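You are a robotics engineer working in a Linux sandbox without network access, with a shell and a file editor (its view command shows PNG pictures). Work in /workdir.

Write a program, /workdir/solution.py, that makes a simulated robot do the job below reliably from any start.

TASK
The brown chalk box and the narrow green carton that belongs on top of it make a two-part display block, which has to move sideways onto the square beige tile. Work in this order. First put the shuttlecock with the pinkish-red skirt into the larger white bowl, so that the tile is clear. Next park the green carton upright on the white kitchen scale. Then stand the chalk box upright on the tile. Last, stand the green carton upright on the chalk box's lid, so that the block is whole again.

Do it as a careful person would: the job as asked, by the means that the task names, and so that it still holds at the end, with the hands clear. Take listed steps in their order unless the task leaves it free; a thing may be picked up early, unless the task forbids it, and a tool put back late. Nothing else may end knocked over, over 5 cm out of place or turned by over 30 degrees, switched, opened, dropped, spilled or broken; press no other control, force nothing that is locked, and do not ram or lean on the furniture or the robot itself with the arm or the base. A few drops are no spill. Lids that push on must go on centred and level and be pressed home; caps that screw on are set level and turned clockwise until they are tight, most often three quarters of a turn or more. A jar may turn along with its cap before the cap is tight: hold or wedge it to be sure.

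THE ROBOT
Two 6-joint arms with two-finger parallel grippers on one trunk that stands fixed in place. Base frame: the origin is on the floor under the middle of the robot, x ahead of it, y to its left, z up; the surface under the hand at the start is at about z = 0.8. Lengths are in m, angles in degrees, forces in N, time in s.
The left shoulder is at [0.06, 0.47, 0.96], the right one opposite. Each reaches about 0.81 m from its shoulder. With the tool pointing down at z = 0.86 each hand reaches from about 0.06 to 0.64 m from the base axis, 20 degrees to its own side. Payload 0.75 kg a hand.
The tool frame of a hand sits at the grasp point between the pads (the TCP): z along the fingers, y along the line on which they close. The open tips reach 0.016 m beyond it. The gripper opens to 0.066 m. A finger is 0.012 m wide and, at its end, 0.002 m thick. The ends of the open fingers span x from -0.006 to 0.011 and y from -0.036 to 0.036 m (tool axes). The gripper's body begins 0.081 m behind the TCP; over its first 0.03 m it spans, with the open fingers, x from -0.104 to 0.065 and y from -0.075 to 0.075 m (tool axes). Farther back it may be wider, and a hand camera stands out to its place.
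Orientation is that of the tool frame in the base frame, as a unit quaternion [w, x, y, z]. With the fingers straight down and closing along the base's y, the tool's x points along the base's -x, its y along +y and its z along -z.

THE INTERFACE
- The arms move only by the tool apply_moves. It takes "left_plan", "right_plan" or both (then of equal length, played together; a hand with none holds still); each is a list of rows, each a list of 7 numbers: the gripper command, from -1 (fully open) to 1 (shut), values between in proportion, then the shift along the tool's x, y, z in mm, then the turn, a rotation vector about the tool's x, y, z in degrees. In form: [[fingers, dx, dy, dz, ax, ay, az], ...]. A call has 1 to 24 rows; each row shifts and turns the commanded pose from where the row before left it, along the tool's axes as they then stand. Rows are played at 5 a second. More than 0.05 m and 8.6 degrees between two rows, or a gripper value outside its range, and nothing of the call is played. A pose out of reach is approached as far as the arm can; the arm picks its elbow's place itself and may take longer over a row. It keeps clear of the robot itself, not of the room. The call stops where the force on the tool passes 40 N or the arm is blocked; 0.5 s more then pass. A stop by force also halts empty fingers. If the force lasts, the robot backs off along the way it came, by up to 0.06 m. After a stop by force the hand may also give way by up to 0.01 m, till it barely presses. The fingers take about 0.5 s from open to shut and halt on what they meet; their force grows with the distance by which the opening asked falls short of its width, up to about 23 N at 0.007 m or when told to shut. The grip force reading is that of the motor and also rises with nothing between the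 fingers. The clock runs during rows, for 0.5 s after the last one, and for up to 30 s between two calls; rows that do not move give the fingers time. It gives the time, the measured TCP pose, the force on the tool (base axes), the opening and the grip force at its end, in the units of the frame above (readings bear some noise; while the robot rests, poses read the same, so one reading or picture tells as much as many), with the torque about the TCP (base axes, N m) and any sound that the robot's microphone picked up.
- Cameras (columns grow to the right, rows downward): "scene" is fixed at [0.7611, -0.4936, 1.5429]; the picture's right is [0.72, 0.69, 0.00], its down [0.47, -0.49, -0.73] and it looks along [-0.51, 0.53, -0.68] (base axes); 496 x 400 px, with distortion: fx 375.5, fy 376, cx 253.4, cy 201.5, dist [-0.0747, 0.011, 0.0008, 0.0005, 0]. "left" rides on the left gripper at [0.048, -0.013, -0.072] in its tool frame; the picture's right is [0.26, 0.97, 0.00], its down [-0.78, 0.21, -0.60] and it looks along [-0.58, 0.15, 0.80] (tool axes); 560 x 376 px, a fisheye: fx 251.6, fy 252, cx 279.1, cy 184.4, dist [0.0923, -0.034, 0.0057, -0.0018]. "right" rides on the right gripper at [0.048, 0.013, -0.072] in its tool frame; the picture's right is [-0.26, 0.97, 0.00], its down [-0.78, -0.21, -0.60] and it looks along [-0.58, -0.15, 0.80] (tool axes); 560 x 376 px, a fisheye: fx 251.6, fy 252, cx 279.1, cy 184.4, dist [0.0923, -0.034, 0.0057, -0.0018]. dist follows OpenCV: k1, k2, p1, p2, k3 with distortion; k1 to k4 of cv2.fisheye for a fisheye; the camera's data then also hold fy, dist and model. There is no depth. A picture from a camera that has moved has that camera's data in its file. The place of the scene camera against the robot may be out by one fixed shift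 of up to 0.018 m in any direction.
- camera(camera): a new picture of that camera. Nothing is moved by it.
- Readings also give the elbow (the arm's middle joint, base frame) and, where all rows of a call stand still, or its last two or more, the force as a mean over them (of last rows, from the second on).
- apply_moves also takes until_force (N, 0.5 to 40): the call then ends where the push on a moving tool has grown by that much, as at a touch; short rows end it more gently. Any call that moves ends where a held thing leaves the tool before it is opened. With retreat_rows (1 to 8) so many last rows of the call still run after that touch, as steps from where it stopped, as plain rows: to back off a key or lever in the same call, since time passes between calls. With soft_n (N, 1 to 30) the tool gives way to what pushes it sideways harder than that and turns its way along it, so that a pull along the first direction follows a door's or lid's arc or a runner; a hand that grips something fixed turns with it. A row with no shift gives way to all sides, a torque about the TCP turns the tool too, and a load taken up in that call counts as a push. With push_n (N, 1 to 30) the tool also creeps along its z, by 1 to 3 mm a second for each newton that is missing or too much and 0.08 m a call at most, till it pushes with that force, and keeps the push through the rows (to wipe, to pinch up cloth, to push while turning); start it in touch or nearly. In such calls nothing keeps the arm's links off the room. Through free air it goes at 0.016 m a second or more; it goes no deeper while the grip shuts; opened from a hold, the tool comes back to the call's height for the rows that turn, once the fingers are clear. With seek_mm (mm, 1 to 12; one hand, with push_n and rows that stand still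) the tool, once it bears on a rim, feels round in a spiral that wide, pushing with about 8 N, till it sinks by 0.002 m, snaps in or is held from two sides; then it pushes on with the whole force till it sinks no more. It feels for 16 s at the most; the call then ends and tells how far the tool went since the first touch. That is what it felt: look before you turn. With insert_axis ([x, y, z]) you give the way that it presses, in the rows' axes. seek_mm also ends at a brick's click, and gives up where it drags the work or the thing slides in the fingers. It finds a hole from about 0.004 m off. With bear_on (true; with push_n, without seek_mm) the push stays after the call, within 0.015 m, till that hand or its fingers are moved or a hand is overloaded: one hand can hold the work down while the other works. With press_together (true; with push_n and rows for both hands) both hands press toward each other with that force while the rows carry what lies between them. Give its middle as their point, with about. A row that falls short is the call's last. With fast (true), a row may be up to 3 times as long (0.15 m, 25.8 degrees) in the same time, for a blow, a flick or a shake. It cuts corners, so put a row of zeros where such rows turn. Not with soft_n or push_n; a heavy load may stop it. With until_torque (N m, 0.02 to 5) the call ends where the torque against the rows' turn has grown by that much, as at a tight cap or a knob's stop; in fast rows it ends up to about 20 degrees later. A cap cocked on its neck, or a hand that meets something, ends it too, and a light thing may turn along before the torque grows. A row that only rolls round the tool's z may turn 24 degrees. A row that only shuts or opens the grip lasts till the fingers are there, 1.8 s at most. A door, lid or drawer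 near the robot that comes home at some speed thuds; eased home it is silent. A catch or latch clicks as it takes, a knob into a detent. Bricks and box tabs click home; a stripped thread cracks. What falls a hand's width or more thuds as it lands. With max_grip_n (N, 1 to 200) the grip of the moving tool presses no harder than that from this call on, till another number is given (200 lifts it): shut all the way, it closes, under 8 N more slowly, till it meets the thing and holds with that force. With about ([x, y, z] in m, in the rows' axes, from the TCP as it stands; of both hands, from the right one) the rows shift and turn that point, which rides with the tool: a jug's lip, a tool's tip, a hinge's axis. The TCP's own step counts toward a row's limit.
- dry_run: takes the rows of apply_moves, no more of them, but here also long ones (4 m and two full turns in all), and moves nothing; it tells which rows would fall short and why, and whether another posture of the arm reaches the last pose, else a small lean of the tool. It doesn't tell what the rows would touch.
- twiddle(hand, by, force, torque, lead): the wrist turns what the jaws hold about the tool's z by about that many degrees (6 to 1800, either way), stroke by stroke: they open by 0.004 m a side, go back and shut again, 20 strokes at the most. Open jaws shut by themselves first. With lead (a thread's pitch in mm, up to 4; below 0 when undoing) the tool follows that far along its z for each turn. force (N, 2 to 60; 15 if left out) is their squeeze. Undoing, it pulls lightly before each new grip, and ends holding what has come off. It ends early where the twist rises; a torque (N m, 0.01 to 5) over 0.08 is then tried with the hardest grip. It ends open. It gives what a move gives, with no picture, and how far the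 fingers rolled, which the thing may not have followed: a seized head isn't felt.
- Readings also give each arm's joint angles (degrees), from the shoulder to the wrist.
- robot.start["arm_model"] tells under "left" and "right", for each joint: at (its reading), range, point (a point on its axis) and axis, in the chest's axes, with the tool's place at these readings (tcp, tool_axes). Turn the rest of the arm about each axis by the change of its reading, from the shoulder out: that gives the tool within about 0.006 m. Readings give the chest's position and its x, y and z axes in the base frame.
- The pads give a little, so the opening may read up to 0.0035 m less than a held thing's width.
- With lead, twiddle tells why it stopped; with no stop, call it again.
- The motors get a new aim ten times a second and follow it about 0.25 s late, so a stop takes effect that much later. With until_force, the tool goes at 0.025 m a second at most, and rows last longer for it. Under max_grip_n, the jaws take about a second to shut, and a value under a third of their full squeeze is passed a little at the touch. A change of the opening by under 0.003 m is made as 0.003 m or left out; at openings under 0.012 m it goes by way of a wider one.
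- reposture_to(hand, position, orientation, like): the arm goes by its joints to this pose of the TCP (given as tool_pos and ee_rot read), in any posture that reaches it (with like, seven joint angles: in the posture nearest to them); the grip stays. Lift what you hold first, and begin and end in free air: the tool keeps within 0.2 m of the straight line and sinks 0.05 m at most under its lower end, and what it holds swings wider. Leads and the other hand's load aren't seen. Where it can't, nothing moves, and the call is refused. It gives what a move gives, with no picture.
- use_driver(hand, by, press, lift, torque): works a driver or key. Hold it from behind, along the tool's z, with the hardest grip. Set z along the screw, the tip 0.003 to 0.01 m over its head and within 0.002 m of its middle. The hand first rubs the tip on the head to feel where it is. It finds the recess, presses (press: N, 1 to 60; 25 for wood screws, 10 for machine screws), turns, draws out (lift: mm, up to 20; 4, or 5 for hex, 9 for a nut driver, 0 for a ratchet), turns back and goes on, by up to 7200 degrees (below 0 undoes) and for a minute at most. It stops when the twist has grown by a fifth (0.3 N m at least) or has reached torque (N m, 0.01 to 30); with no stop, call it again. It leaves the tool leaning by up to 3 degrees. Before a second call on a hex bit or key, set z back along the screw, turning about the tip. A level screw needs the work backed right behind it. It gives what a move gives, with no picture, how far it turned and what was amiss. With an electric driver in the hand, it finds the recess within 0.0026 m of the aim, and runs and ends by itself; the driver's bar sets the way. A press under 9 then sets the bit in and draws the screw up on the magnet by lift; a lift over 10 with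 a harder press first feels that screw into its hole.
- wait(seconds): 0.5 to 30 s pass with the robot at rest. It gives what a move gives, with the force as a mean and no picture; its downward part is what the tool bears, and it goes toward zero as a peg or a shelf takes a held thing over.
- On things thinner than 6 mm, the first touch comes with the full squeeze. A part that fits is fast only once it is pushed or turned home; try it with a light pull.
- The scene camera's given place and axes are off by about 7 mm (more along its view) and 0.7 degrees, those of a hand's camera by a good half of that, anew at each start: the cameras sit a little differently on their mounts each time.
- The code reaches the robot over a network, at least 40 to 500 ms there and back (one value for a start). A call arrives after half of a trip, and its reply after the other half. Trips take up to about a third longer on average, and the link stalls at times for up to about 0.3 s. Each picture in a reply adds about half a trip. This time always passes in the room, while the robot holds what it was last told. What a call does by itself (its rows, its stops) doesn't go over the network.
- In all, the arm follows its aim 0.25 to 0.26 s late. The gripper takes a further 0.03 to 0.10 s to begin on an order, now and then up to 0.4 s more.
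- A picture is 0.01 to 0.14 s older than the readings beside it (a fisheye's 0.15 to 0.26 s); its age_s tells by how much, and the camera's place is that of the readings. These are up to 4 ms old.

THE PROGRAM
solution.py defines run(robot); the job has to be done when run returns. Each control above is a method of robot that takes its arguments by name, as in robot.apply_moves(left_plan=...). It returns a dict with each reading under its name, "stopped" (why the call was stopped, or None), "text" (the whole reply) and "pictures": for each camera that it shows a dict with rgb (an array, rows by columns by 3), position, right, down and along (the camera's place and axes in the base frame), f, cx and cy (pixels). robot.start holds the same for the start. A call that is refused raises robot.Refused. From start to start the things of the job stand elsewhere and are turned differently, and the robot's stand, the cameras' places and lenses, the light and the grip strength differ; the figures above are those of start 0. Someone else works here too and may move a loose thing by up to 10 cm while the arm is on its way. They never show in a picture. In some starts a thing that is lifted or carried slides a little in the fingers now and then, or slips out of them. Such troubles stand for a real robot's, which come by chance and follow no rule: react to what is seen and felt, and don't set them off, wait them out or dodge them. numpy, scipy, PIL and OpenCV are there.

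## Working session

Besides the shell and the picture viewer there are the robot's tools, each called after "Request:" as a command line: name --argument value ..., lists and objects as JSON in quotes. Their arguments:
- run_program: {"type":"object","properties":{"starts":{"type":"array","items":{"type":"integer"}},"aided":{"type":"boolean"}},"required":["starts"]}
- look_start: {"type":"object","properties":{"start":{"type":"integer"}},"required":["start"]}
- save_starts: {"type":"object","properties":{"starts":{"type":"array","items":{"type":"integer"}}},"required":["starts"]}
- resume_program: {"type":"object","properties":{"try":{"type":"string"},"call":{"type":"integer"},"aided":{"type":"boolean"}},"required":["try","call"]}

Start 0 reads:
t: 0.0
left_tool_pos: [0.307, 0.1774, 1.1164]
left_ee_rot: [-0.002, 0.0, 1.0, 0.003]
left_wrist_force: [0.1, -0.2, 0.1]
left_torque: [0.0, 0.04, -0.01]
left_finger_gap: 0.066
left_grasp_force: 0.1
left_joint angles: [49.9, 6.2, 0.0, 71.5, -0.1, 102.8, 49.9]
left_elbow: [0.119, 0.3999, 1.252]
right_tool_pos: [0.2766, -0.0876, 1.1364]
right_ee_rot: [-0.003, 0.0, 1.0, -0.005]
right_wrist_force: [-0.7, 0.0, -1.5]
right_torque: [0.0, 0.02, 0.02]
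right_finger_gap: 0.066
right_grasp_force: 0.0
right_joint angles: [60.5, 21.8, 0.0, 44.7, 0.0, 114.2, 60.4]
right_elbow: [0.142, -0.325, 1.216]
chest position: [0.0001, 0.0001, 0.9601]
chest axes: [[1.0, 0.0, 0.0], [0.0, 1.0, 0.0], [0.0, 0.0, 1.0]]
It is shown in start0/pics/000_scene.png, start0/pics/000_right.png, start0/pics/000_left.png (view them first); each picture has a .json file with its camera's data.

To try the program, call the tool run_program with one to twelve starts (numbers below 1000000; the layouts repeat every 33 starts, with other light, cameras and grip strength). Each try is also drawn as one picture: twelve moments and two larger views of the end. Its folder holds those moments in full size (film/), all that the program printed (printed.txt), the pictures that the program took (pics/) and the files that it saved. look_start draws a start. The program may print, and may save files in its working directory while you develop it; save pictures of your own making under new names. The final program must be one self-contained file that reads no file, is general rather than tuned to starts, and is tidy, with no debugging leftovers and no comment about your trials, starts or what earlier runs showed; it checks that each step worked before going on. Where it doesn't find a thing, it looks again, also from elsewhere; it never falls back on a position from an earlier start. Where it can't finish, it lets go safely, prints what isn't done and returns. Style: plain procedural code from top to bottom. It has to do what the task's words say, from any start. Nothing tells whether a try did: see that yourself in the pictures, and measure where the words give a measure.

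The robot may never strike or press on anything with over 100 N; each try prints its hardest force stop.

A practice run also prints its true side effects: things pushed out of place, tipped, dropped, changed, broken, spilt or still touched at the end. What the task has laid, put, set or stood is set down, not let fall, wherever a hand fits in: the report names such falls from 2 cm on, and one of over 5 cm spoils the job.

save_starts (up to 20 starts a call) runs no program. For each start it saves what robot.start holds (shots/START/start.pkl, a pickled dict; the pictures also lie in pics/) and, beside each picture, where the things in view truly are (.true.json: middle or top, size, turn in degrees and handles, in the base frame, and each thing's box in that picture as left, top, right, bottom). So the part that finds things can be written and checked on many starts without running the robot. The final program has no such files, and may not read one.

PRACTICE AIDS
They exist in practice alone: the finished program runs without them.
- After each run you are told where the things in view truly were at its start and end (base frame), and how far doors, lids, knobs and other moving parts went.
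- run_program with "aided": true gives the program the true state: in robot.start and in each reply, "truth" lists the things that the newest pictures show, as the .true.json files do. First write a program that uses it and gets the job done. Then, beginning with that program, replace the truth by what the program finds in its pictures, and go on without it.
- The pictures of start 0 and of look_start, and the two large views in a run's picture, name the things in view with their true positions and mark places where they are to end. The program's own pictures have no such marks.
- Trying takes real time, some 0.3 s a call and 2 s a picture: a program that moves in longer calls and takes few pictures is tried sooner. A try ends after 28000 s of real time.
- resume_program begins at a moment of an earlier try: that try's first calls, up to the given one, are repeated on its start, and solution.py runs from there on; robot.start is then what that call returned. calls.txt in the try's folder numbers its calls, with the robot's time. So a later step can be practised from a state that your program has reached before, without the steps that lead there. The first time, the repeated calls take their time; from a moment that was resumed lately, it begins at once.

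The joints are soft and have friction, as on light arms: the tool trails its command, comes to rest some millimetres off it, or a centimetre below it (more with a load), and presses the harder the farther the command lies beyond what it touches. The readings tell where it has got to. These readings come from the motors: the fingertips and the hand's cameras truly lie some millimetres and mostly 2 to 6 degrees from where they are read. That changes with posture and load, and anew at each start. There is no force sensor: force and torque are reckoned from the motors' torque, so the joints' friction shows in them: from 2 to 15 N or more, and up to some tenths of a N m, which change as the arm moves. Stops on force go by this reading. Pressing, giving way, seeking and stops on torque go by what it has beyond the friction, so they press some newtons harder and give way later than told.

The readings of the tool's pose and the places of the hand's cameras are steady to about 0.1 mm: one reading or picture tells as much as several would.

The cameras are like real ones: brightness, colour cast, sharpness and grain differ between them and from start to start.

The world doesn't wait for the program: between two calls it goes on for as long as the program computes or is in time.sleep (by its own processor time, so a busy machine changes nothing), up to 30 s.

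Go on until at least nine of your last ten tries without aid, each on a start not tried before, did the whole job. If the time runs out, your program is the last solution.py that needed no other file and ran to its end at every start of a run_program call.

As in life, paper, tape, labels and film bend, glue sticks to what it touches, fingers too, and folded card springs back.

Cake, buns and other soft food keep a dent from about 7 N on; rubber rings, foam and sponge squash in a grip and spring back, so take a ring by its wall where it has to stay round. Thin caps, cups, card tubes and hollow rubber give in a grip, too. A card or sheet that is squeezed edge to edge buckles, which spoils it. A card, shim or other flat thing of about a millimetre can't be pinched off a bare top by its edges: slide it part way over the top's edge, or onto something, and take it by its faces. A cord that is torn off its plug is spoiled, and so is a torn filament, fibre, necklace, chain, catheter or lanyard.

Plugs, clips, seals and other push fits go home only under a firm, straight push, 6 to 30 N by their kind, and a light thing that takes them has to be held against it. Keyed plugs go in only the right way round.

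```bash
cd /workdir; ls -laR . | head -50; cat start0/pics/*.json; nproc; free -g; python3 -c "import cv2, numpy, scipy; print(cv2.__version__, numpy.__version__, scipy.__version__)"; pip list 2>/dev/null
```

```text
.:
total 16
drwxr-xr-x  4 agent agent 4096 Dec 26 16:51 .
drwxr-xr-x 22 root  root  4096 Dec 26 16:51 ..
drwxr-xr-x  2 agent agent 4096 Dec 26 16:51 pics
drwxr-xr-x  3 agent agent 4096 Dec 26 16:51 start0

./pics:
total 8
drwxr-xr-x 2 agent agent 4096 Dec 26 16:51 .
drwxr-xr-x 4 agent agent 4096 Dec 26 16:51 ..

./start0:
total 12
drwxr-xr-x 3 agent agent 4096 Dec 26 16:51 .
drwxr-xr-x 4 agent agent 4096 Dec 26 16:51 ..
drwxr-xr-x 2 agent agent 4096 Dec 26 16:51 pics

./start0/pics:
total 888
drwxr-xr-x 2 agent agent   4096 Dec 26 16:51 .
drwxr-xr-x 3 agent agent   4096 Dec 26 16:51 ..
-rw-r--r-- 1 agent agent    271 Jan  1  1970 000_left.json
-rw-r--r-- 1 agent agent 314326 Jan  1  1970 000_left.png
-rw-r--r-- 1 agent agent    275 Jan  1  1970 000_right.json
-rw-r--r-- 1 agent agent 280630 Jan  1  1970 000_right.png
-rw-r--r-- 1 agent agent    275 Jan  1  1970 000_scene.json
-rw-r--r-- 1 agent agent 290683 Jan  1  1970 000_scene.png
{"position": [0.2593, 0.1649, 1.1886], "right": [-0.2572, 0.9663, 0.0099], "down": [0.7775, 0.2008, 0.596], "along": [0.5739, 0.161, -0.803], "f": 251.6, "cx": 279.1, "cy": 184.4, "fy": 252.0, "dist": [0.0923, -0.034, 0.0057, -0.0018], "model": "fisheye", "age_s": 0.225}{"position": [0.228, -0.0743, 1.2097], "right": [0.2553, 0.9668, -0.0089], "down": [0.7788, -0.2001, 0.5945], "along": [0.5731, -0.1587, -0.804], "f": 251.6, "cx": 279.1, "cy": 184.4, "fy": 252.0, "dist": [0.0923, -0.034, 0.0057, -0.0018], "model": "fisheye", "age_s": 0.218}{"position": [0.7611, -0.4936, 1.5429], "right": [0.7216, 0.6923, 0.0], "down": [0.4722,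 -0.4922, -0.7313], "along": [-0.5063, 0.5277, -0.6821], "f": 375.5, "cx": 253.4, "cy": 201.5, "fy": 376.0, "dist": [-0.0747, 0.011, 0.0008, 0.0005, 0], "model": "radial", "age_s": 0.042}2
               total        used        free      shared  buff/cache   available
Mem:               3           0           3           0           0           3
Swap:              0           0           0
4.12.0 2.3.5 1.16.1
```

View /workdir/start0/pics/000_scene.png

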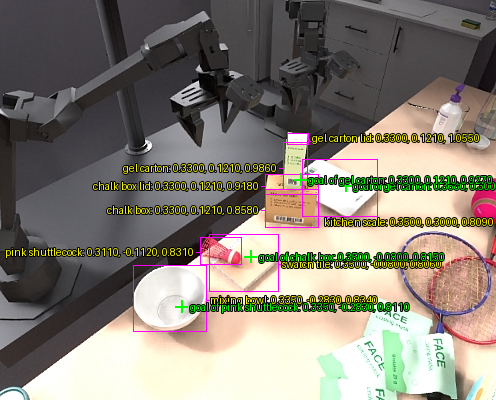

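View /workdir/start0/pics/000_left.png

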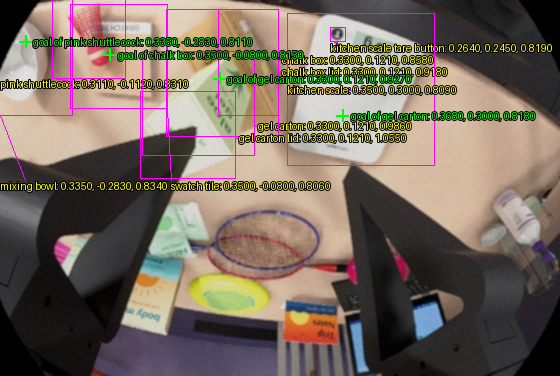

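View /workdir/start0/pics/000_right.png

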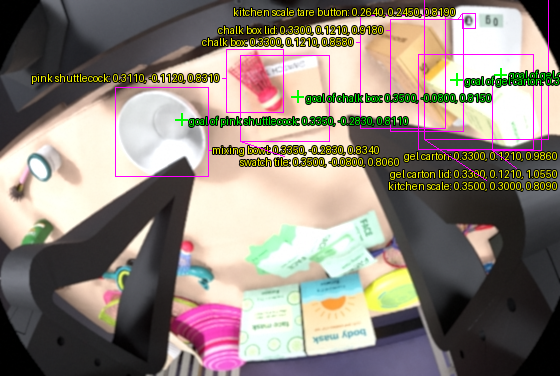

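Request:
save_starts --starts '[0,1,2,3,4,5,6,7,8,9,10,11,12,13,14,15,16,17,18,19]'

```text
shots/0: start.pkl, pics/000_scene.true.json, pics/000_right.true.json, pics/000_left.true.json
shots/1: start.pkl, pics/000_scene.true.json, pics/000_right.true.json, pics/000_left.true.json
shots/2: start.pkl, pics/000_scene.true.json, pics/000_right.true.json, pics/000_left.true.json
shots/3: start.pkl, pics/000_scene.true.json, pics/000_right.true.json, pics/000_left.true.json
shots/4: start.pkl, pics/000_scene.true.json, pics/000_right.true.json, pics/000_left.true.json
shots/5: start.pkl, pics/000_scene.true.json, pics/000_right.true.json, pics/000_left.true.json
shots/6: start.pkl, pics/000_scene.true.json, pics/000_right.true.json, pics/000_left.true.json
shots/7: start.pkl, pics/000_scene.true.json, pics/000_right.true.json, pics/000_left.true.json
shots/8: start.pkl, pics/000_scene.true.json, pics/000_right.true.json, pics/000_left.true.json
shots/9: start.pkl, pics/000_scene.true.json, pics/000_right.true.json, pics/000_left.true.json
shots/10: start.pkl, pics/000_scene.true.json, pics/000_right.true.json, pics/000_left.true.json
shots/11: start.pkl, pics/000_scene.true.json, pics/000_right.true.json, pics/000_left.true.json
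shots/12: start.pkl, pics/000_scene.true.json, pics/000_right.true.json, pics/000_left.true.json
shots/13: start.pkl, pics/000_scene.true.json, pics/000_right.true.json, pics/000_left.true.json
shots/14: start.pkl, pics/000_scene.true.json, pics/000_right.true.json, pics/000_left.true.json
shots/15: start.pkl, pics/000_scene.true.json, pics/000_right.true.json, pics/000_left.true.json
shots/16: start.pkl, pics/000_scene.true.json, pics/000_right.true.json, pics/000_left.true.json
shots/17: start.pkl, pics/000_scene.true.json, pics/000_right.true.json, pics/000_left.true.json
shots/18: start.pkl, pics/000_scene.true.json, pics/000_right.true.json, pics/000_left.true.json
shots/19: start.pkl, pics/000_scene.true.json, pics/000_right.true.json, pics/000_left.true.json
```

```bash
cd /workdir; ls -la shots/0 shots/0/pics; cat shots/0/pics/000_scene.true.json; echo; python3 -c "
import pickle
d=pickle.load(open('shots/0/start.pkl','rb'))
for k,v in d.items():
    if k=='pictures':
        for c,p in v.items():
            print(c,{a:(b if a!='rgb' else b.shape) for a,b in p.items()})
    else: print(k,repr(v))
"
```

```text
shots/0:
total 1832
drwxr-xr-x  3 agent agent    4096 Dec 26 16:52 .
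drwxr-xr-x 22 agent agent    4096 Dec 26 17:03 ..
drwxr-xr-x  2 agent agent    4096 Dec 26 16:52 pics
-rw-r--r--  1 agent agent 1863522 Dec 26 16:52 start.pkl

shots/0/pics:
total 872
drwxr-xr-x 2 agent agent   4096 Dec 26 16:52 .
drwxr-xr-x 3 agent agent   4096 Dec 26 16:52 ..
-rw-r--r-- 1 agent agent    271 Jan  1  1970 000_left.json
-rw-r--r-- 1 agent agent 303688 Jan  1  1970 000_left.png
-rw-r--r-- 1 agent agent   1836 Jan  1  1970 000_left.true.json
-rw-r--r-- 1 agent agent    275 Jan  1  1970 000_right.json
-rw-r--r-- 1 agent agent 267971 Jan  1  1970 000_right.png
-rw-r--r-- 1 agent agent   1843 Jan  1  1970 000_right.true.json
-rw-r--r-- 1 agent agent    275 Jan  1  1970 000_scene.json
-rw-r--r-- 1 agent agent 279700 Jan  1  1970 000_scene.png
-rw-r--r-- 1 agent agent   1823 Jan  1  1970 000_scene.true.json
{"time_s": 0.0, "things": [{"name": "pink shuttlecock", "centre": [0.311, -0.112, 0.831], "size": [0.053, 0.053, 0.094], "yaw": -84.0, "tilt": 86, "foot_top_z": [0.796, 0.866], "box": [200, 237, 241, 264]}, {"name": "mixing bowl", "centre": [0.335, -0.283, 0.834], "size": [0.15, 0.148, 0.068], "yaw": 71.0, "tilt": 0, "foot_top_z": [0.8, 0.868], "box": [133, 265, 206, 331]}, {"name": "gel carton", "centre": [0.33, 0.121, 0.986], "size": [0.046, 0.04, 0.136], "yaw": -145.0, "tilt": 0, "foot_top_z": [0.918, 1.054], "box": [283, 142, 307, 189]}, {"name": "kitchen scale pan", "top": [0.368, 0.3, 0.818], "size": [0.146, 0.14], "yaw": -90.0}, {"name": "chalk box", "centre": [0.33, 0.121, 0.858], "size": [0.13, 0.06, 0.117], "yaw": -145.0, "tilt": 0, "foot_top_z": [0.8, 0.917], "box": [265, 189, 318, 227]}, {"name": "swatch tile", "centre": [0.35, -0.08, 0.806], "size": [0.12, 0.12, 0.012], "yaw": -90.0, "tilt": 0, "foot_top_z": [0.8, 0.812], "box": [209, 234, 278, 291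]}, {"name": "chalk box lid", "centre": [0.33, 0.121, 0.918], "handles": [[0.313, 0.145, 0.918]], "moves": "turns", "axis": [0.82, 0.58, 0.0], "pivot": [0.347, 0.097, 0.918], "now": -0.0, "shut_open": [0.0, 170.0], "box": [265, 174, 318, 194]}, {"name": "gel carton lid", "centre": [0.33, 0.121, 1.055], "handles": [[0.318, 0.137, 1.055]], "moves": "turns", "axis": [0.82, 0.58, 0.0], "pivot": [0.342, 0.105, 1.055], "now": -0.0, "shut_open": [0.0, 170.0], "box": [287, 133, 308, 144]}, {"name": "kitchen scale tare button", "centre": [0.264, 0.245, 0.819], "handles": [[0.264, 0.245, 0.821]], "moves": "slides", "axis": [0.0, 0.0, -1.0], "now": -0.0, "shut_open": [0.0, 0.002]}, {"name": "kitchen scale", "centre": [0.35, 0.3, 0.809], "size": [0.17, 0.22, 0.018], "yaw": -90.0, "tilt": 0, "foot_top_z": [0.8, 0.818], "box": [302, 159, 377, 216]}]}
stopped None
text 't: 0.0\nleft_tool_pos: [0.307, 0.1774, 1.1164]\nleft_ee_rot: [-0.002, 0.0, 1.0, 0.003]\nleft_wrist_force: [0.1, -0.2, 0.1]\nleft_torque: [0.0, 0.04, -0.01]\nleft_finger_gap: 0.066\nleft_grasp_force: 0.1\nleft_joint angles: [49.9, 6.2, 0.0, 71.5, -0.1, 102.8, 49.9]\nleft_elbow: [0.119, 0.3999, 1.252]\nright_tool_pos: [0.2766, -0.0876, 1.1364]\nright_ee_rot: [-0.003, 0.0, 1.0, -0.005]\nright_wrist_force: [-0.7, 0.0, -1.5]\nright_torque: [0.0, 0.02, 0.02]\nright_finger_gap: 0.066\nright_grasp_force: 0.0\nright_joint angles: [60.5, 21.8, 0.0, 44.7, 0.0, 114.2, 60.4]\nright_elbow: [0.142, -0.325, 1.216]\nchest position: [0.0001, 0.0001, 0.9601]\nchest axes: [[1.0, 0.0, 0.0], [0.0, 1.0, 0.0], [0.0, 0.0, 1.0]]'
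t 0.0
left_tool_pos [0.307, 0.1774, 1.1164]
left_ee_rot [-0.002, 0.0, 1.0, 0.003]
left_wrist_force [0.1, -0.2, 0.1]
left_torque [0.0, 0.04, -0.01]
left_finger_gap 0.066
left_grasp_force 0.1
left_joint angles [49.9, 6.2, 0.0, 71.5, -0.1, 102.8, 49.9]
left_elbow [0.119, 0.3999, 1.252]
right_tool_pos [0.2766, -0.0876, 1.1364]
right_ee_rot [-0.003, 0.0, 1.0, -0.005]
right_wrist_force [-0.7, 0.0, -1.5]
right_torque [0.0, 0.02, 0.02]
right_finger_gap 0.066
right_grasp_force 0.0
right_joint angles [60.5, 21.8, 0.0, 44.7, 0.0, 114.2, 60.4]
right_elbow [0.142, -0.325, 1.216]
chest position [0.0001, 0.0001, 0.9601]
chest axes [[1.0, 0.0, 0.0], [0.0, 1.0, 0.0], [0.0, 0.0, 1.0]]
scene {'position': array([ 0.7611, -0.4936,  1.5429]), 'right': array([0.7216, 0.6923, 0.    ]), 'down': array([ 0.4722, -0.4922, -0.7313]), 'along': array([-0.5063,  0.5277, -0.6821]), 'f': 375.5, 'cx': 253.4, 'cy': 201.5, 'fy': 376.0, 'dist': array([-0.0747,  0.011 ,  0.0008,  0.0005,  0.    ]), 'model': 'radial', 'age_s': 0.042, 'rgb': (400, 496, 3)}
right {'position': array([ 0.228 , -0.0743,  1.2097]), 'right': array([ 0.2553,  0.9668, -0.0089]), 'down': array([ 0.7788, -0.2001,  0.5945]), 'along': array([ 0.5731, -0.1587, -0.804 ]), 'f': 251.6, 'cx': 279.1, 'cy': 184.4, 'fy': 252.0, 'dist': array([ 0.0923, -0.034 ,  0.0057, -0.0018]), 'model': 'fisheye', 'age_s': 0.218, 'rgb': (376, 560, 3)}
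left {'position': array([0.2593, 0.1649, 1.1886]), 'right': array([-0.2572,  0.9663,  0.0099]), 'down': array([0.7775, 0.2008, 0.596 ]), 'along': array([ 0.5739,  0.161 , -0.803 ]), 'f': 251.6, 'cx': 279.1, 'cy': 184.4, 'fy': 252.0, 'dist': array([ 0.0923, -0.034 ,  0.0057, -0.0018]), 'model': 'fisheye', 'age_s': 0.225, 'rgb': (376, 560, 3)}
arm_model {'left': {'at': [49.91, 6.17, 0.0, 71.46, -0.09, 102.85, 49.88], 'range': [[-175.0, 175.0], [-104.0, 70.0], [0.0, 0.0], [2.0, 178.0], [-175.0, 175.0], [-105.0, 126.0], [-175.0, 175.0]], 'point': [[0.06, 0.47, -0.048], [0.06, 0.47, 0.0], [0.06, 0.47, 0.0], [0.1189, 0.4, 0.2919], [0.2447, 0.2506, 0.3347], [0.3076, 0.1759, 0.3561], [0.3072, 0.1766, 0.2514]], 'axis': [[0.0, 0.0, -1.0], [0.765, 0.644, 0.0], [0.0, 0.0, 0.0], [0.765, 0.644, 0.0], [-0.6291, 0.7472, -0.2142], [0.7648, 0.6443, 0.0016], [0.0042, -0.0074, 1.0]], 'slides': [False, False, False, False, False, False, False], 'tcp': [0.3069, 0.1773, 0.1564], 'tool_axes': [[-1.0, -0.0006, 0.0034], [-0.0006, 1.0, 0.0074], [-0.0034, 0.0074, -1.0]]}, 'right': {'at': [60.48, 21.8, 0.0, 44.66, -0.01, 114.2, 60.42], 'range': [[-175.0, 175.0], [-104.0, 70.0], [0.0, 0.0], [2.0, 178.0], [-175.0, 175.0], [-105.0, 126.0], [-175.0, 175.0]], 'point': [[0.06, -0.47, -0.0481], [0.06, -0.47, 0.0], [0.06, -0.47, 0.0], [0.1421, -0.3249, 0.2564], [0.2325, -0.1654, 0.3363], [0.2777, -0.0856, 0.3763], [0.2771, -0.0867, 0.2715]], 'axis': [[0.0, 0.0, 1.0], [-0.8702, 0.4928, 0.0], [0.0, 0.0, 0.0], [-0.8702, 0.4928, 0.0], [0.4518, 0.7977, 0.3994], [-0.8701, 0.4928, -0.0001], [-0.0055, -0.01, -0.9999]], 'slides': [False, False, False, False, False, False, False], 'tcp': [0.2767, -0.0876, 0.1765], 'tool_axes': [[-1.0, -0.0002, 0.0047], [-0.0002, 1.0, -0.0099], [-0.0047, -0.01, -0.9999]]}}
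```

```bash
cd /workdir; cat > summ.py <<'E'
import json,sys,pickle,glob
for s in sorted(int(p.split('/')[1]) for p in glob.glob('shots/*')):
    d=pickle.load(open(f'shots/{s}/start.pkl','rb'))
    T={}
    for c in ('scene','left','right'):
        for t in json.load(open(f'shots/{s}/pics/000_{c}.true.json'))['things']: T.setdefault(t['name'],t)
    print('---',s,d['left_tool_pos'],d['right_tool_pos'],d['scene']['position'] if 'scene' in d else d['pictures']['scene']['position'])
    for n,t in T.items():
        if 'lid' in n: print('  ',n,t['centre'],'pivot',t['pivot']); continue
        print('  ',n,t.get('centre',t.get('top')),t.get('size'),t.get('yaw'),t.get('tilt'),t.get('foot_top_z'))
E
python3 summ.py
```

```text
--- 0 [0.307, 0.1774, 1.1164] [0.2766, -0.0876, 1.1364] [ 0.7611 -0.4936  1.5429]
   pink shuttlecock [0.311, -0.112, 0.831] [0.053, 0.053, 0.094] -84.0 86 [0.796, 0.866]
   mixing bowl [0.335, -0.283, 0.834] [0.15, 0.148, 0.068] 71.0 0 [0.8, 0.868]
   gel carton [0.33, 0.121, 0.986] [0.046, 0.04, 0.136] -145.0 0 [0.918, 1.054]
   kitchen scale pan [0.368, 0.3, 0.818] [0.146, 0.14] -90.0 None None
   chalk box [0.33, 0.121, 0.858] [0.13, 0.06, 0.117] -145.0 0 [0.8, 0.917]
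   swatch tile [0.35, -0.08, 0.806] [0.12, 0.12, 0.012] -90.0 0 [0.8, 0.812]
   chalk box lid [0.33, 0.121, 0.918] pivot [0.347, 0.097, 0.918]
   gel carton lid [0.33, 0.121, 1.055] pivot [0.342, 0.105, 1.055]
   kitchen scale tare button [0.264, 0.245, 0.819] None None None None
   kitchen scale [0.35, 0.3, 0.809] [0.17, 0.22, 0.018] -90.0 0 [0.8, 0.818]
--- 1 [0.2677, 0.1122, 1.1156] [0.2751, -0.0921, 1.1148] [0.6644 0.9065 1.7441]
   pink shuttlecock [0.311, -0.112, 0.831] [0.053, 0.053, 0.094] -84.0 86 [0.796, 0.866]
   mixing bowl [0.326, -0.369, 0.834] [0.15, 0.148, 0.068] -43.0 0 [0.8, 0.868]
   gel carton [0.424, 0.099, 0.986] [0.046, 0.04, 0.136] -10.0 0 [0.918, 1.054]
   kitchen scale pan [0.368, 0.3, 0.818] [0.146, 0.14] -90.0 None None
   chalk box [0.424, 0.099, 0.858] [0.13, 0.06, 0.117] -10.0 0 [0.8, 0.917]
   swatch tile [0.35, -0.08, 0.806] [0.12, 0.12, 0.012] -90.0 0 [0.8, 0.812]
   chalk box lid [0.424, 0.099, 0.918] pivot [0.429, 0.129, 0.918]
   gel carton lid [0.424, 0.098, 1.055] pivot [0.427, 0.119, 1.055]
   kitchen scale tare button [0.264, 0.245, 0.819] None None None None
   kitchen scale [0.35, 0.3, 0.809] [0.17, 0.22, 0.018] -90.0 0 [0.8, 0.818]
--- 2 [0.3084, 0.2829, 1.1768] [0.3004, -0.4697, 1.1579] [ 1.3542 -0.3418  1.7268]
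   pink shuttlecock [0.311, -0.012, 0.831] [0.053, 0.053, 0.094] -84.0 86 [0.796, 0.866]
   mixing bowl [0.379, -0.172, 0.834] [0.15, 0.148, 0.068] 154.0 0 [0.8, 0.868]
   gel carton [0.473, 0.232, 0.986] [0.046, 0.04, 0.136] -20.0 0 [0.918, 1.054]
   kitchen scale pan [0.368, 0.4, 0.818] [0.146, 0.14] -90.0 None None
   chalk box [0.473, 0.232, 0.858] [0.13, 0.06, 0.117] -20.0 0 [0.8, 0.917]
   swatch tile [0.35, 0.02, 0.806] [0.12, 0.12, 0.012] -90.0 0 [0.8, 0.812]
   chalk box lid [0.473, 0.232, 0.918] pivot [0.483, 0.26, 0.918]
   gel carton lid [0.473, 0.232, 1.055] pivot [0.48, 0.251, 1.055]Traceback (most recent call last):
  File "/workdir/summ.py", line 9, in <module>
    if 'lid' in n: print('  ',n,t['centre'],'pivot',t['pivot']); continue
                                                    ~^^^^^^^^^
KeyError: 'pivot'
```

```bash
cd /workdir; mkdir -p v; cat > mont.py <<'E'
import cv2,sys,numpy as np
cam=sys.argv[1]; out=sys.argv[2]; ss=[int(x) for x in sys.argv[3:]]
ims=[]
for s in ss:
    im=cv2.imread(f'shots/{s}/pics/000_{cam}.png'); cv2.putText(im,str(s),(5,20),0,0.7,(0,255,255),2); ims.append(im)
while len(ims)%3: ims.append(ims[0]*0)
cv2.imwrite(out,np.vstack([np.hstack(ims[i:i+3]) for i in range(0,len(ims),3)]))
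E
python3 mont.py scene v/a.png 0 1 2 3 4 5 6 7 8; python3 mont.py scene v/b.png 9 10 11 12 13 14 15 16 17
```

```text
(no output)
```

View /workdir/v/a.png

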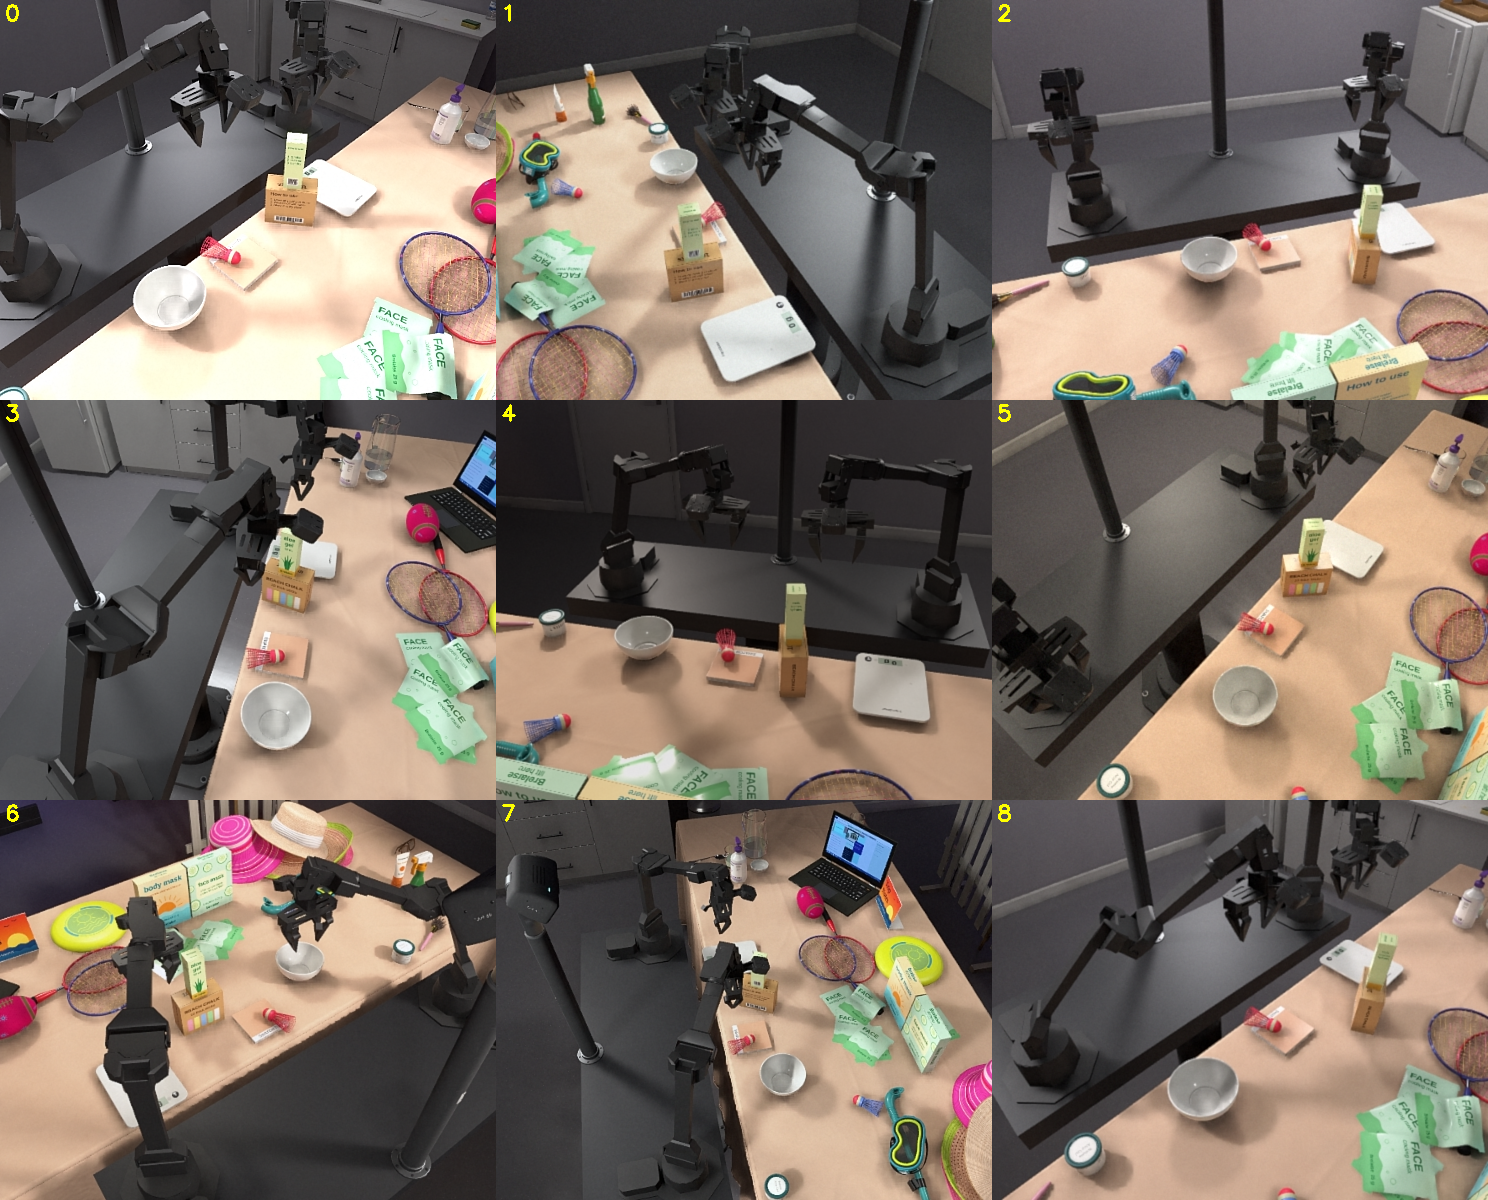

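View /workdir/v/b.png

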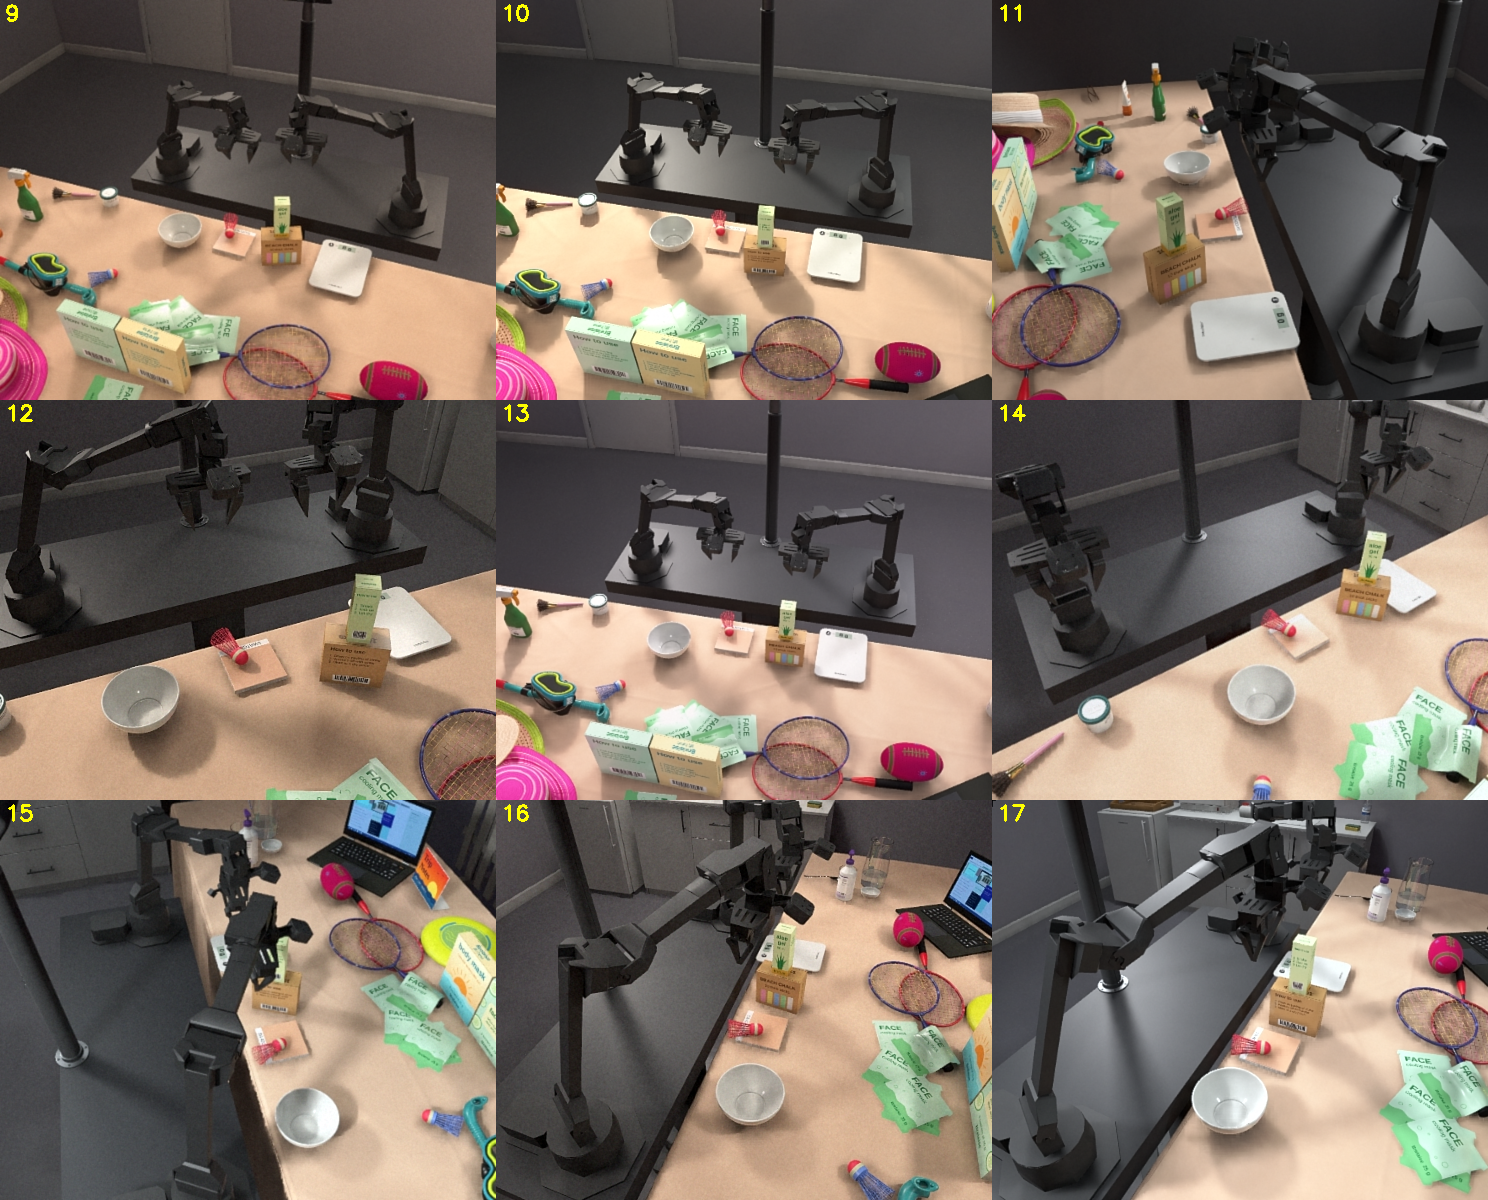

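```bash
cd /workdir; cat > summ.py <<'E'
import json,sys,pickle,glob
names=set()
for s in sorted(int(p.split('/')[1]) for p in glob.glob('shots/*')):
    d=pickle.load(open(f'shots/{s}/start.pkl','rb'))
    T={}
    for c in ('scene','left','right'):
        for t in json.load(open(f'shots/{s}/pics/000_{c}.true.json'))['things']: T.setdefault(t['name'],t)
    names|=set(T)
    def f(n):
        t=T.get(n)
        if not t: return n+' -'
        return '%s %.3f %.3f %.3f y%4d'%(n.split()[0][:5],*t['centre'],t['yaw'])
    print('%2d'%s,' | '.join(f(n) for n in ('pink shuttlecock','swatch tile','mixing bowl','chalk box','gel carton','kitchen scale')))
    if len(sys.argv)>1: print('     ',d['left_tool_pos'],d['right_tool_pos'],d['pictures']['scene']['position'],d['pictures']['scene']['f'],d['pictures']['left']['f'],d['chest position'],[ (n,T[n].get('size')) for n in T if 'size' in T[n]] if len(sys.argv)>2 else '')
print(names)
E
python3 summ.py 1; python3 summ.py 1 2 | grep -o "\[('.*" | sort | uniq -c
```

```text
 0 pink 0.311 -0.112 0.831 y -84 | swatc 0.350 -0.080 0.806 y -90 | mixin 0.335 -0.283 0.834 y  71 | chalk 0.330 0.121 0.858 y-145 | gel 0.330 0.121 0.986 y-145 | kitch 0.350 0.300 0.809 y -90
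      [0.307, 0.1774, 1.1164] [0.2766, -0.0876, 1.1364] [ 0.7611 -0.4936  1.5429] 375.5 251.6 [0.0001, 0.0001, 0.9601] 
 1 pink 0.311 -0.112 0.831 y -84 | swatc 0.350 -0.080 0.806 y -90 | mixin 0.326 -0.369 0.834 y -43 | chalk 0.424 0.099 0.858 y -10 | gel 0.424 0.099 0.986 y -10 | kitch 0.350 0.300 0.809 y -90
      [0.2677, 0.1122, 1.1156] [0.2751, -0.0921, 1.1148] [0.6644 0.9065 1.7441] 496.4 251.6 [0.0001, 0.0, 0.9601] 
 2 pink 0.311 -0.012 0.831 y -84 | swatc 0.350 0.020 0.806 y -90 | mixin 0.379 -0.172 0.834 y 154 | chalk 0.473 0.232 0.858 y -20 | gel 0.473 0.232 0.986 y -20 | kitch 0.350 0.400 0.809 y -90
      [0.3084, 0.2829, 1.1768] [0.3004, -0.4697, 1.1579] [ 1.3542 -0.3418  1.7268] 496.4 251.6 [0.0, 0.0, 0.9599] 
 3 pink 0.311 -0.062 0.831 y -84 | swatc 0.350 -0.030 0.806 y -90 | mixin 0.363 -0.219 0.834 y  -7 | chalk 0.327 0.165 0.858 y -12 | gel 0.327 0.165 0.986 y -12 | kitch 0.350 0.350 0.809 y -90
      [0.3316, 0.2559, 1.1173] [0.2847, -0.057, 1.1153] [ 0.3904 -0.5618  1.6141] 364.1 251.6 [-0.0001, -0.0001, 0.96] 
 4 pink 0.311 -0.062 0.831 y -84 | swatc 0.350 -0.030 0.806 y -90 | mixin 0.341 -0.275 0.834 y  89 | chalk 0.361 0.113 0.858 y-168 | gel 0.361 0.113 0.986 y-168 | kitch 0.350 0.350 0.809 y -90
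      [0.3018, 0.1866, 1.1159] [0.2781, -0.0822, 1.1152] [1.3163 0.2352 1.617 ] 496.4 251.6 [-0.0001, 0.0001, 0.96] 
 5 pink 0.361 -0.012 0.831 y -84 | swatc 0.400 0.020 0.806 y -90 | mixin 0.464 -0.200 0.834 y -87 | chalk 0.381 0.195 0.858 y  42 | gel 0.381 0.195 0.986 y  42 | kitch 0.400 0.400 0.809 y -90
      [0.3124, 0.2788, 1.1167] [0.3003, -0.47, 1.1582] [ 0.6908 -0.4972  1.7472] 408.8 251.6 [0.0, 0.0002, 0.96] 
 6 pink 0.311 -0.012 0.831 y -84 | swatc 0.350 0.020 0.806 y -90 | mixin 0.442 -0.197 0.834 y  -4 | chalk 0.453 0.160 0.858 y -94 | gel 0.453 0.160 0.986 y -94 | kitch 0.350 0.400 0.809 y -90
      [0.3595, 0.3054, 1.1165] [0.2834, -0.0638, 1.1148] [-0.415   0.5757  1.9178] 496.4 251.6 [0.0002, -0.0, 0.96] 
 7 pink 0.311 -0.062 0.831 y -84 | swatc 0.350 -0.030 0.806 y -90 | mixin 0.410 -0.227 0.834 y -51 | chalk 0.406 0.117 0.858 y 151 | gel 0.406 0.117 0.986 y 151 | kitch 0.350 0.350 0.809 y -90
      [0.2918, 0.2008, 1.1479] [0.2775, -0.0839, 1.115] [ 0.1332 -1.0049  2.2794] 496.4 251.6 [0.0002, -0.0, 0.9598] 
 8 pink 0.311 -0.012 0.831 y -84 | swatc 0.350 0.020 0.806 y -90 | mixin 0.366 -0.265 0.834 y 121 | chalk 0.472 0.223 0.858 y 117 | gel 0.472 0.223 0.986 y 117 | kitch 0.350 0.400 0.809 y -90
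      [0.3302, 0.2574, 1.1166] [0.2877, -0.0375, 1.1144] [ 0.7491 -0.5359  1.5574] 384.7 251.6 [0.0, -0.0, 0.96] 
 9 pink 0.311 -0.112 0.831 y -84 | swatc 0.350 -0.080 0.806 y -90 | mixin 0.403 -0.260 0.834 y 171 | chalk 0.367 0.096 0.858 y 112 | gel 0.367 0.096 0.986 y 112 | kitch 0.350 0.300 0.809 y -90
      [0.2651, 0.119, 1.1449] [0.2799, -0.0759, 1.1148] [1.4851 0.4241 2.0386] 496.4 251.6 [-0.0, -0.0, 0.9599] 
10 pink 0.311 -0.062 0.831 y -84 | swatc 0.350 -0.030 0.806 y -90 | mixin 0.409 -0.202 0.834 y -87 | chalk 0.445 0.126 0.858 y -85 | gel 0.445 0.126 0.986 y -85 | kitch 0.350 0.350 0.809 y -90
      [0.3022, 0.1842, 1.1157] [0.2738, -0.0963, 1.1157] [1.5074 0.309  2.0555] 496.4 251.6 [-0.0001, 0.0001, 0.9599] 
11 pink 0.311 -0.062 0.831 y -84 | swatc 0.350 -0.030 0.806 y -90 | mixin 0.410 -0.302 0.834 y -35 | chalk 0.482 0.190 0.858 y-155 | gel 0.482 0.190 0.986 y-155 | kitch 0.350 0.350 0.809 y -90
      [0.2928, 0.2006, 1.1162] [0.2857, -0.0504, 1.1142] [0.4954 1.089  1.6575] 496.4 251.6 [-0.0001, -0.0, 0.96] 
12 pink 0.361 -0.062 0.831 y -84 | swatc 0.400 -0.030 0.806 y -90 | mixin 0.446 -0.275 0.834 y  19 | chalk 0.497 0.162 0.858 y-120 | gel 0.497 0.162 0.986 y-120 | kitch 0.400 0.350 0.809 y -90
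      [0.3112, 0.1697, 1.1162] [0.2821, -0.0685, 1.1149] [ 1.0182 -0.2504  1.5543] 444.2 251.6 [-0.0001, 0.0001, 0.96] 
13 pink 0.311 -0.062 0.831 y -84 | swatc 0.350 -0.030 0.806 y -90 | mixin 0.442 -0.239 0.834 y  43 | chalk 0.394 0.158 0.858 y  92 | gel 0.394 0.158 0.986 y  92 | kitch 0.350 0.350 0.809 y -90
      [0.3033, 0.1839, 1.1167] [0.2769, -0.0857, 1.115] [1.5088 0.2582 2.1534] 496.4 251.6 [-0.0, 0.0001, 0.96] 
14 pink 0.311 -0.012 0.831 y -84 | swatc 0.350 0.020 0.806 y -90 | mixin 0.478 -0.194 0.834 y -40 | chalk 0.368 0.235 0.858 y  41 | gel 0.368 0.235 0.986 y  41 | kitch 0.350 0.400 0.809 y -90
      [0.3044, 0.2877, 1.1381] [0.3007, -0.4703, 1.1582] [ 0.8999 -0.5055  1.5983] 400.9 251.6 [0.0001, 0.0002, 0.96] 
15 pink 0.311 -0.112 0.831 y -84 | swatc 0.350 -0.080 0.806 y -90 | mixin 0.331 -0.343 0.834 y-171 | chalk 0.374 0.059 0.858 y 152 | gel 0.374 0.059 0.986 y 152 | kitch 0.350 0.300 0.809 y -90
      [0.2677, 0.1124, 1.1151] [0.2701, -0.1064, 1.1157] [ 0.0822 -0.8695  1.9159] 496.4 251.6 [-0.0002, -0.0, 0.9598] 
16 pink 0.261 -0.062 0.831 y -84 | swatc 0.300 -0.030 0.806 y -90 | mixin 0.336 -0.266 0.834 y  66 | chalk 0.316 0.103 0.858 y  -8 | gel 0.316 0.103 0.986 y  -8 | kitch 0.300 0.350 0.809 y -90
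      [0.296, 0.1956, 1.1169] [0.275, -0.0926, 1.1157] [ 0.4567 -0.6762  1.5375] 362.1 251.6 [0.0002, -0.0, 0.9601] 
17 pink 0.261 -0.062 0.831 y -84 | swatc 0.300 -0.030 0.806 y -90 | mixin 0.290 -0.239 0.834 y  20 | chalk 0.323 0.094 0.858 y-180 | gel 0.323 0.094 0.986 y-180 | kitch 0.300 0.350 0.809 y -90
      [0.3039, 0.1831, 1.1164] [0.2809, -0.0733, 1.1152] [ 0.5032 -0.6529  1.4675] 368.0 251.6 [-0.0, 0.0002, 0.96] 
18 pink 0.261 -0.062 0.831 y -84 | swatc 0.300 -0.030 0.806 y -90 | mixin 0.287 -0.319 0.834 y-153 | chalk 0.360 0.143 0.858 y-137 | gel 0.360 0.143 0.986 y-137 | kitch 0.300 0.350 0.809 y -90
      [0.3341, 0.2529, 1.1169] [0.2732, -0.0974, 1.1154] [ 0.9861 -0.7315  1.7107] 496.4 251.6 [0.0, 0.0, 0.9598] 
19 pink 0.261 -0.062 0.831 y -84 | swatc 0.300 -0.030 0.806 y -90 | mixin 0.332 -0.216 0.834 y -75 | chalk 0.386 0.136 0.858 y -35 | gel 0.386 0.136 0.986 y -35 | kitch 0.300 0.350 0.809 y -90
      [0.2927, 0.1995, 1.1161] [0.2877, -0.0405, 1.1145] [ 1.3583 -0.7087  1.9115] 496.4 251.6 [0.0001, -0.0002, 0.9599] 
{'lid', 'chalk box', 'mixing bowl', 'swatch tile', 'chalk box lid', 'gel carton lid', 'gel carton', 'pink shuttlecock', 'water mist bottle trigger', 'water mist bottle', 'kitchen scale', 'makeup brush', 'kitchen scale pan', 'kitchen scale tare button', 'aloe gel jar'}
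     17 [('pink shuttlecock', [0.053, 0.053, 0.094]), ('mixing bowl', [0.15, 0.148, 0.068]), ('gel carton', [0.046, 0.04, 0.136]), ('kitchen scale pan', [0.146, 0.14]), ('chalk box', [0.13, 0.06, 0.117]), ('swatch tile', [0.12, 0.12, 0.012]), ('kitchen scale', [0.17, 0.22, 0.018])]
      2 [('pink shuttlecock', [0.053, 0.053, 0.094]), ('mixing bowl', [0.15, 0.148, 0.068]), ('gel carton', [0.046, 0.04, 0.136]), ('kitchen scale pan', [0.146, 0.14]), ('chalk box', [0.13, 0.06, 0.117]), ('swatch tile', [0.12, 0.12, 0.012]), ('lid', [0.072, 0.072, 0.01]), ('aloe gel jar', [0.064, 0.064, 0.049]), ('kitchen scale', [0.17, 0.22, 0.018]), ('makeup brush', [0.173, 0.031, 0.031]), ('water mist bottle', [0.099, 0.052, 0.225])]
      1 [('pink shuttlecock', [0.053, 0.053, 0.094]), ('mixing bowl', [0.15, 0.148, 0.068]), ('gel carton', [0.046, 0.04, 0.136]), ('kitchen scale pan', [0.146, 0.14]), ('chalk box', [0.13, 0.06, 0.117]), ('swatch tile', [0.12, 0.12, 0.012]), ('lid', [0.072, 0.072, 0.01]), ('kitchen scale', [0.17, 0.22, 0.018]), ('aloe gel jar', [0.064, 0.064, 0.049]), ('makeup brush', [0.173, 0.031, 0.031])]
```

```bash
cd /workdir; python3 mont.py left v/a.png 0 1 2 3 4 5 6 7 8; python3 mont.py right v/b.png 0 1 2 3 4 5 6 7 8
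```

```text
(no output)
```

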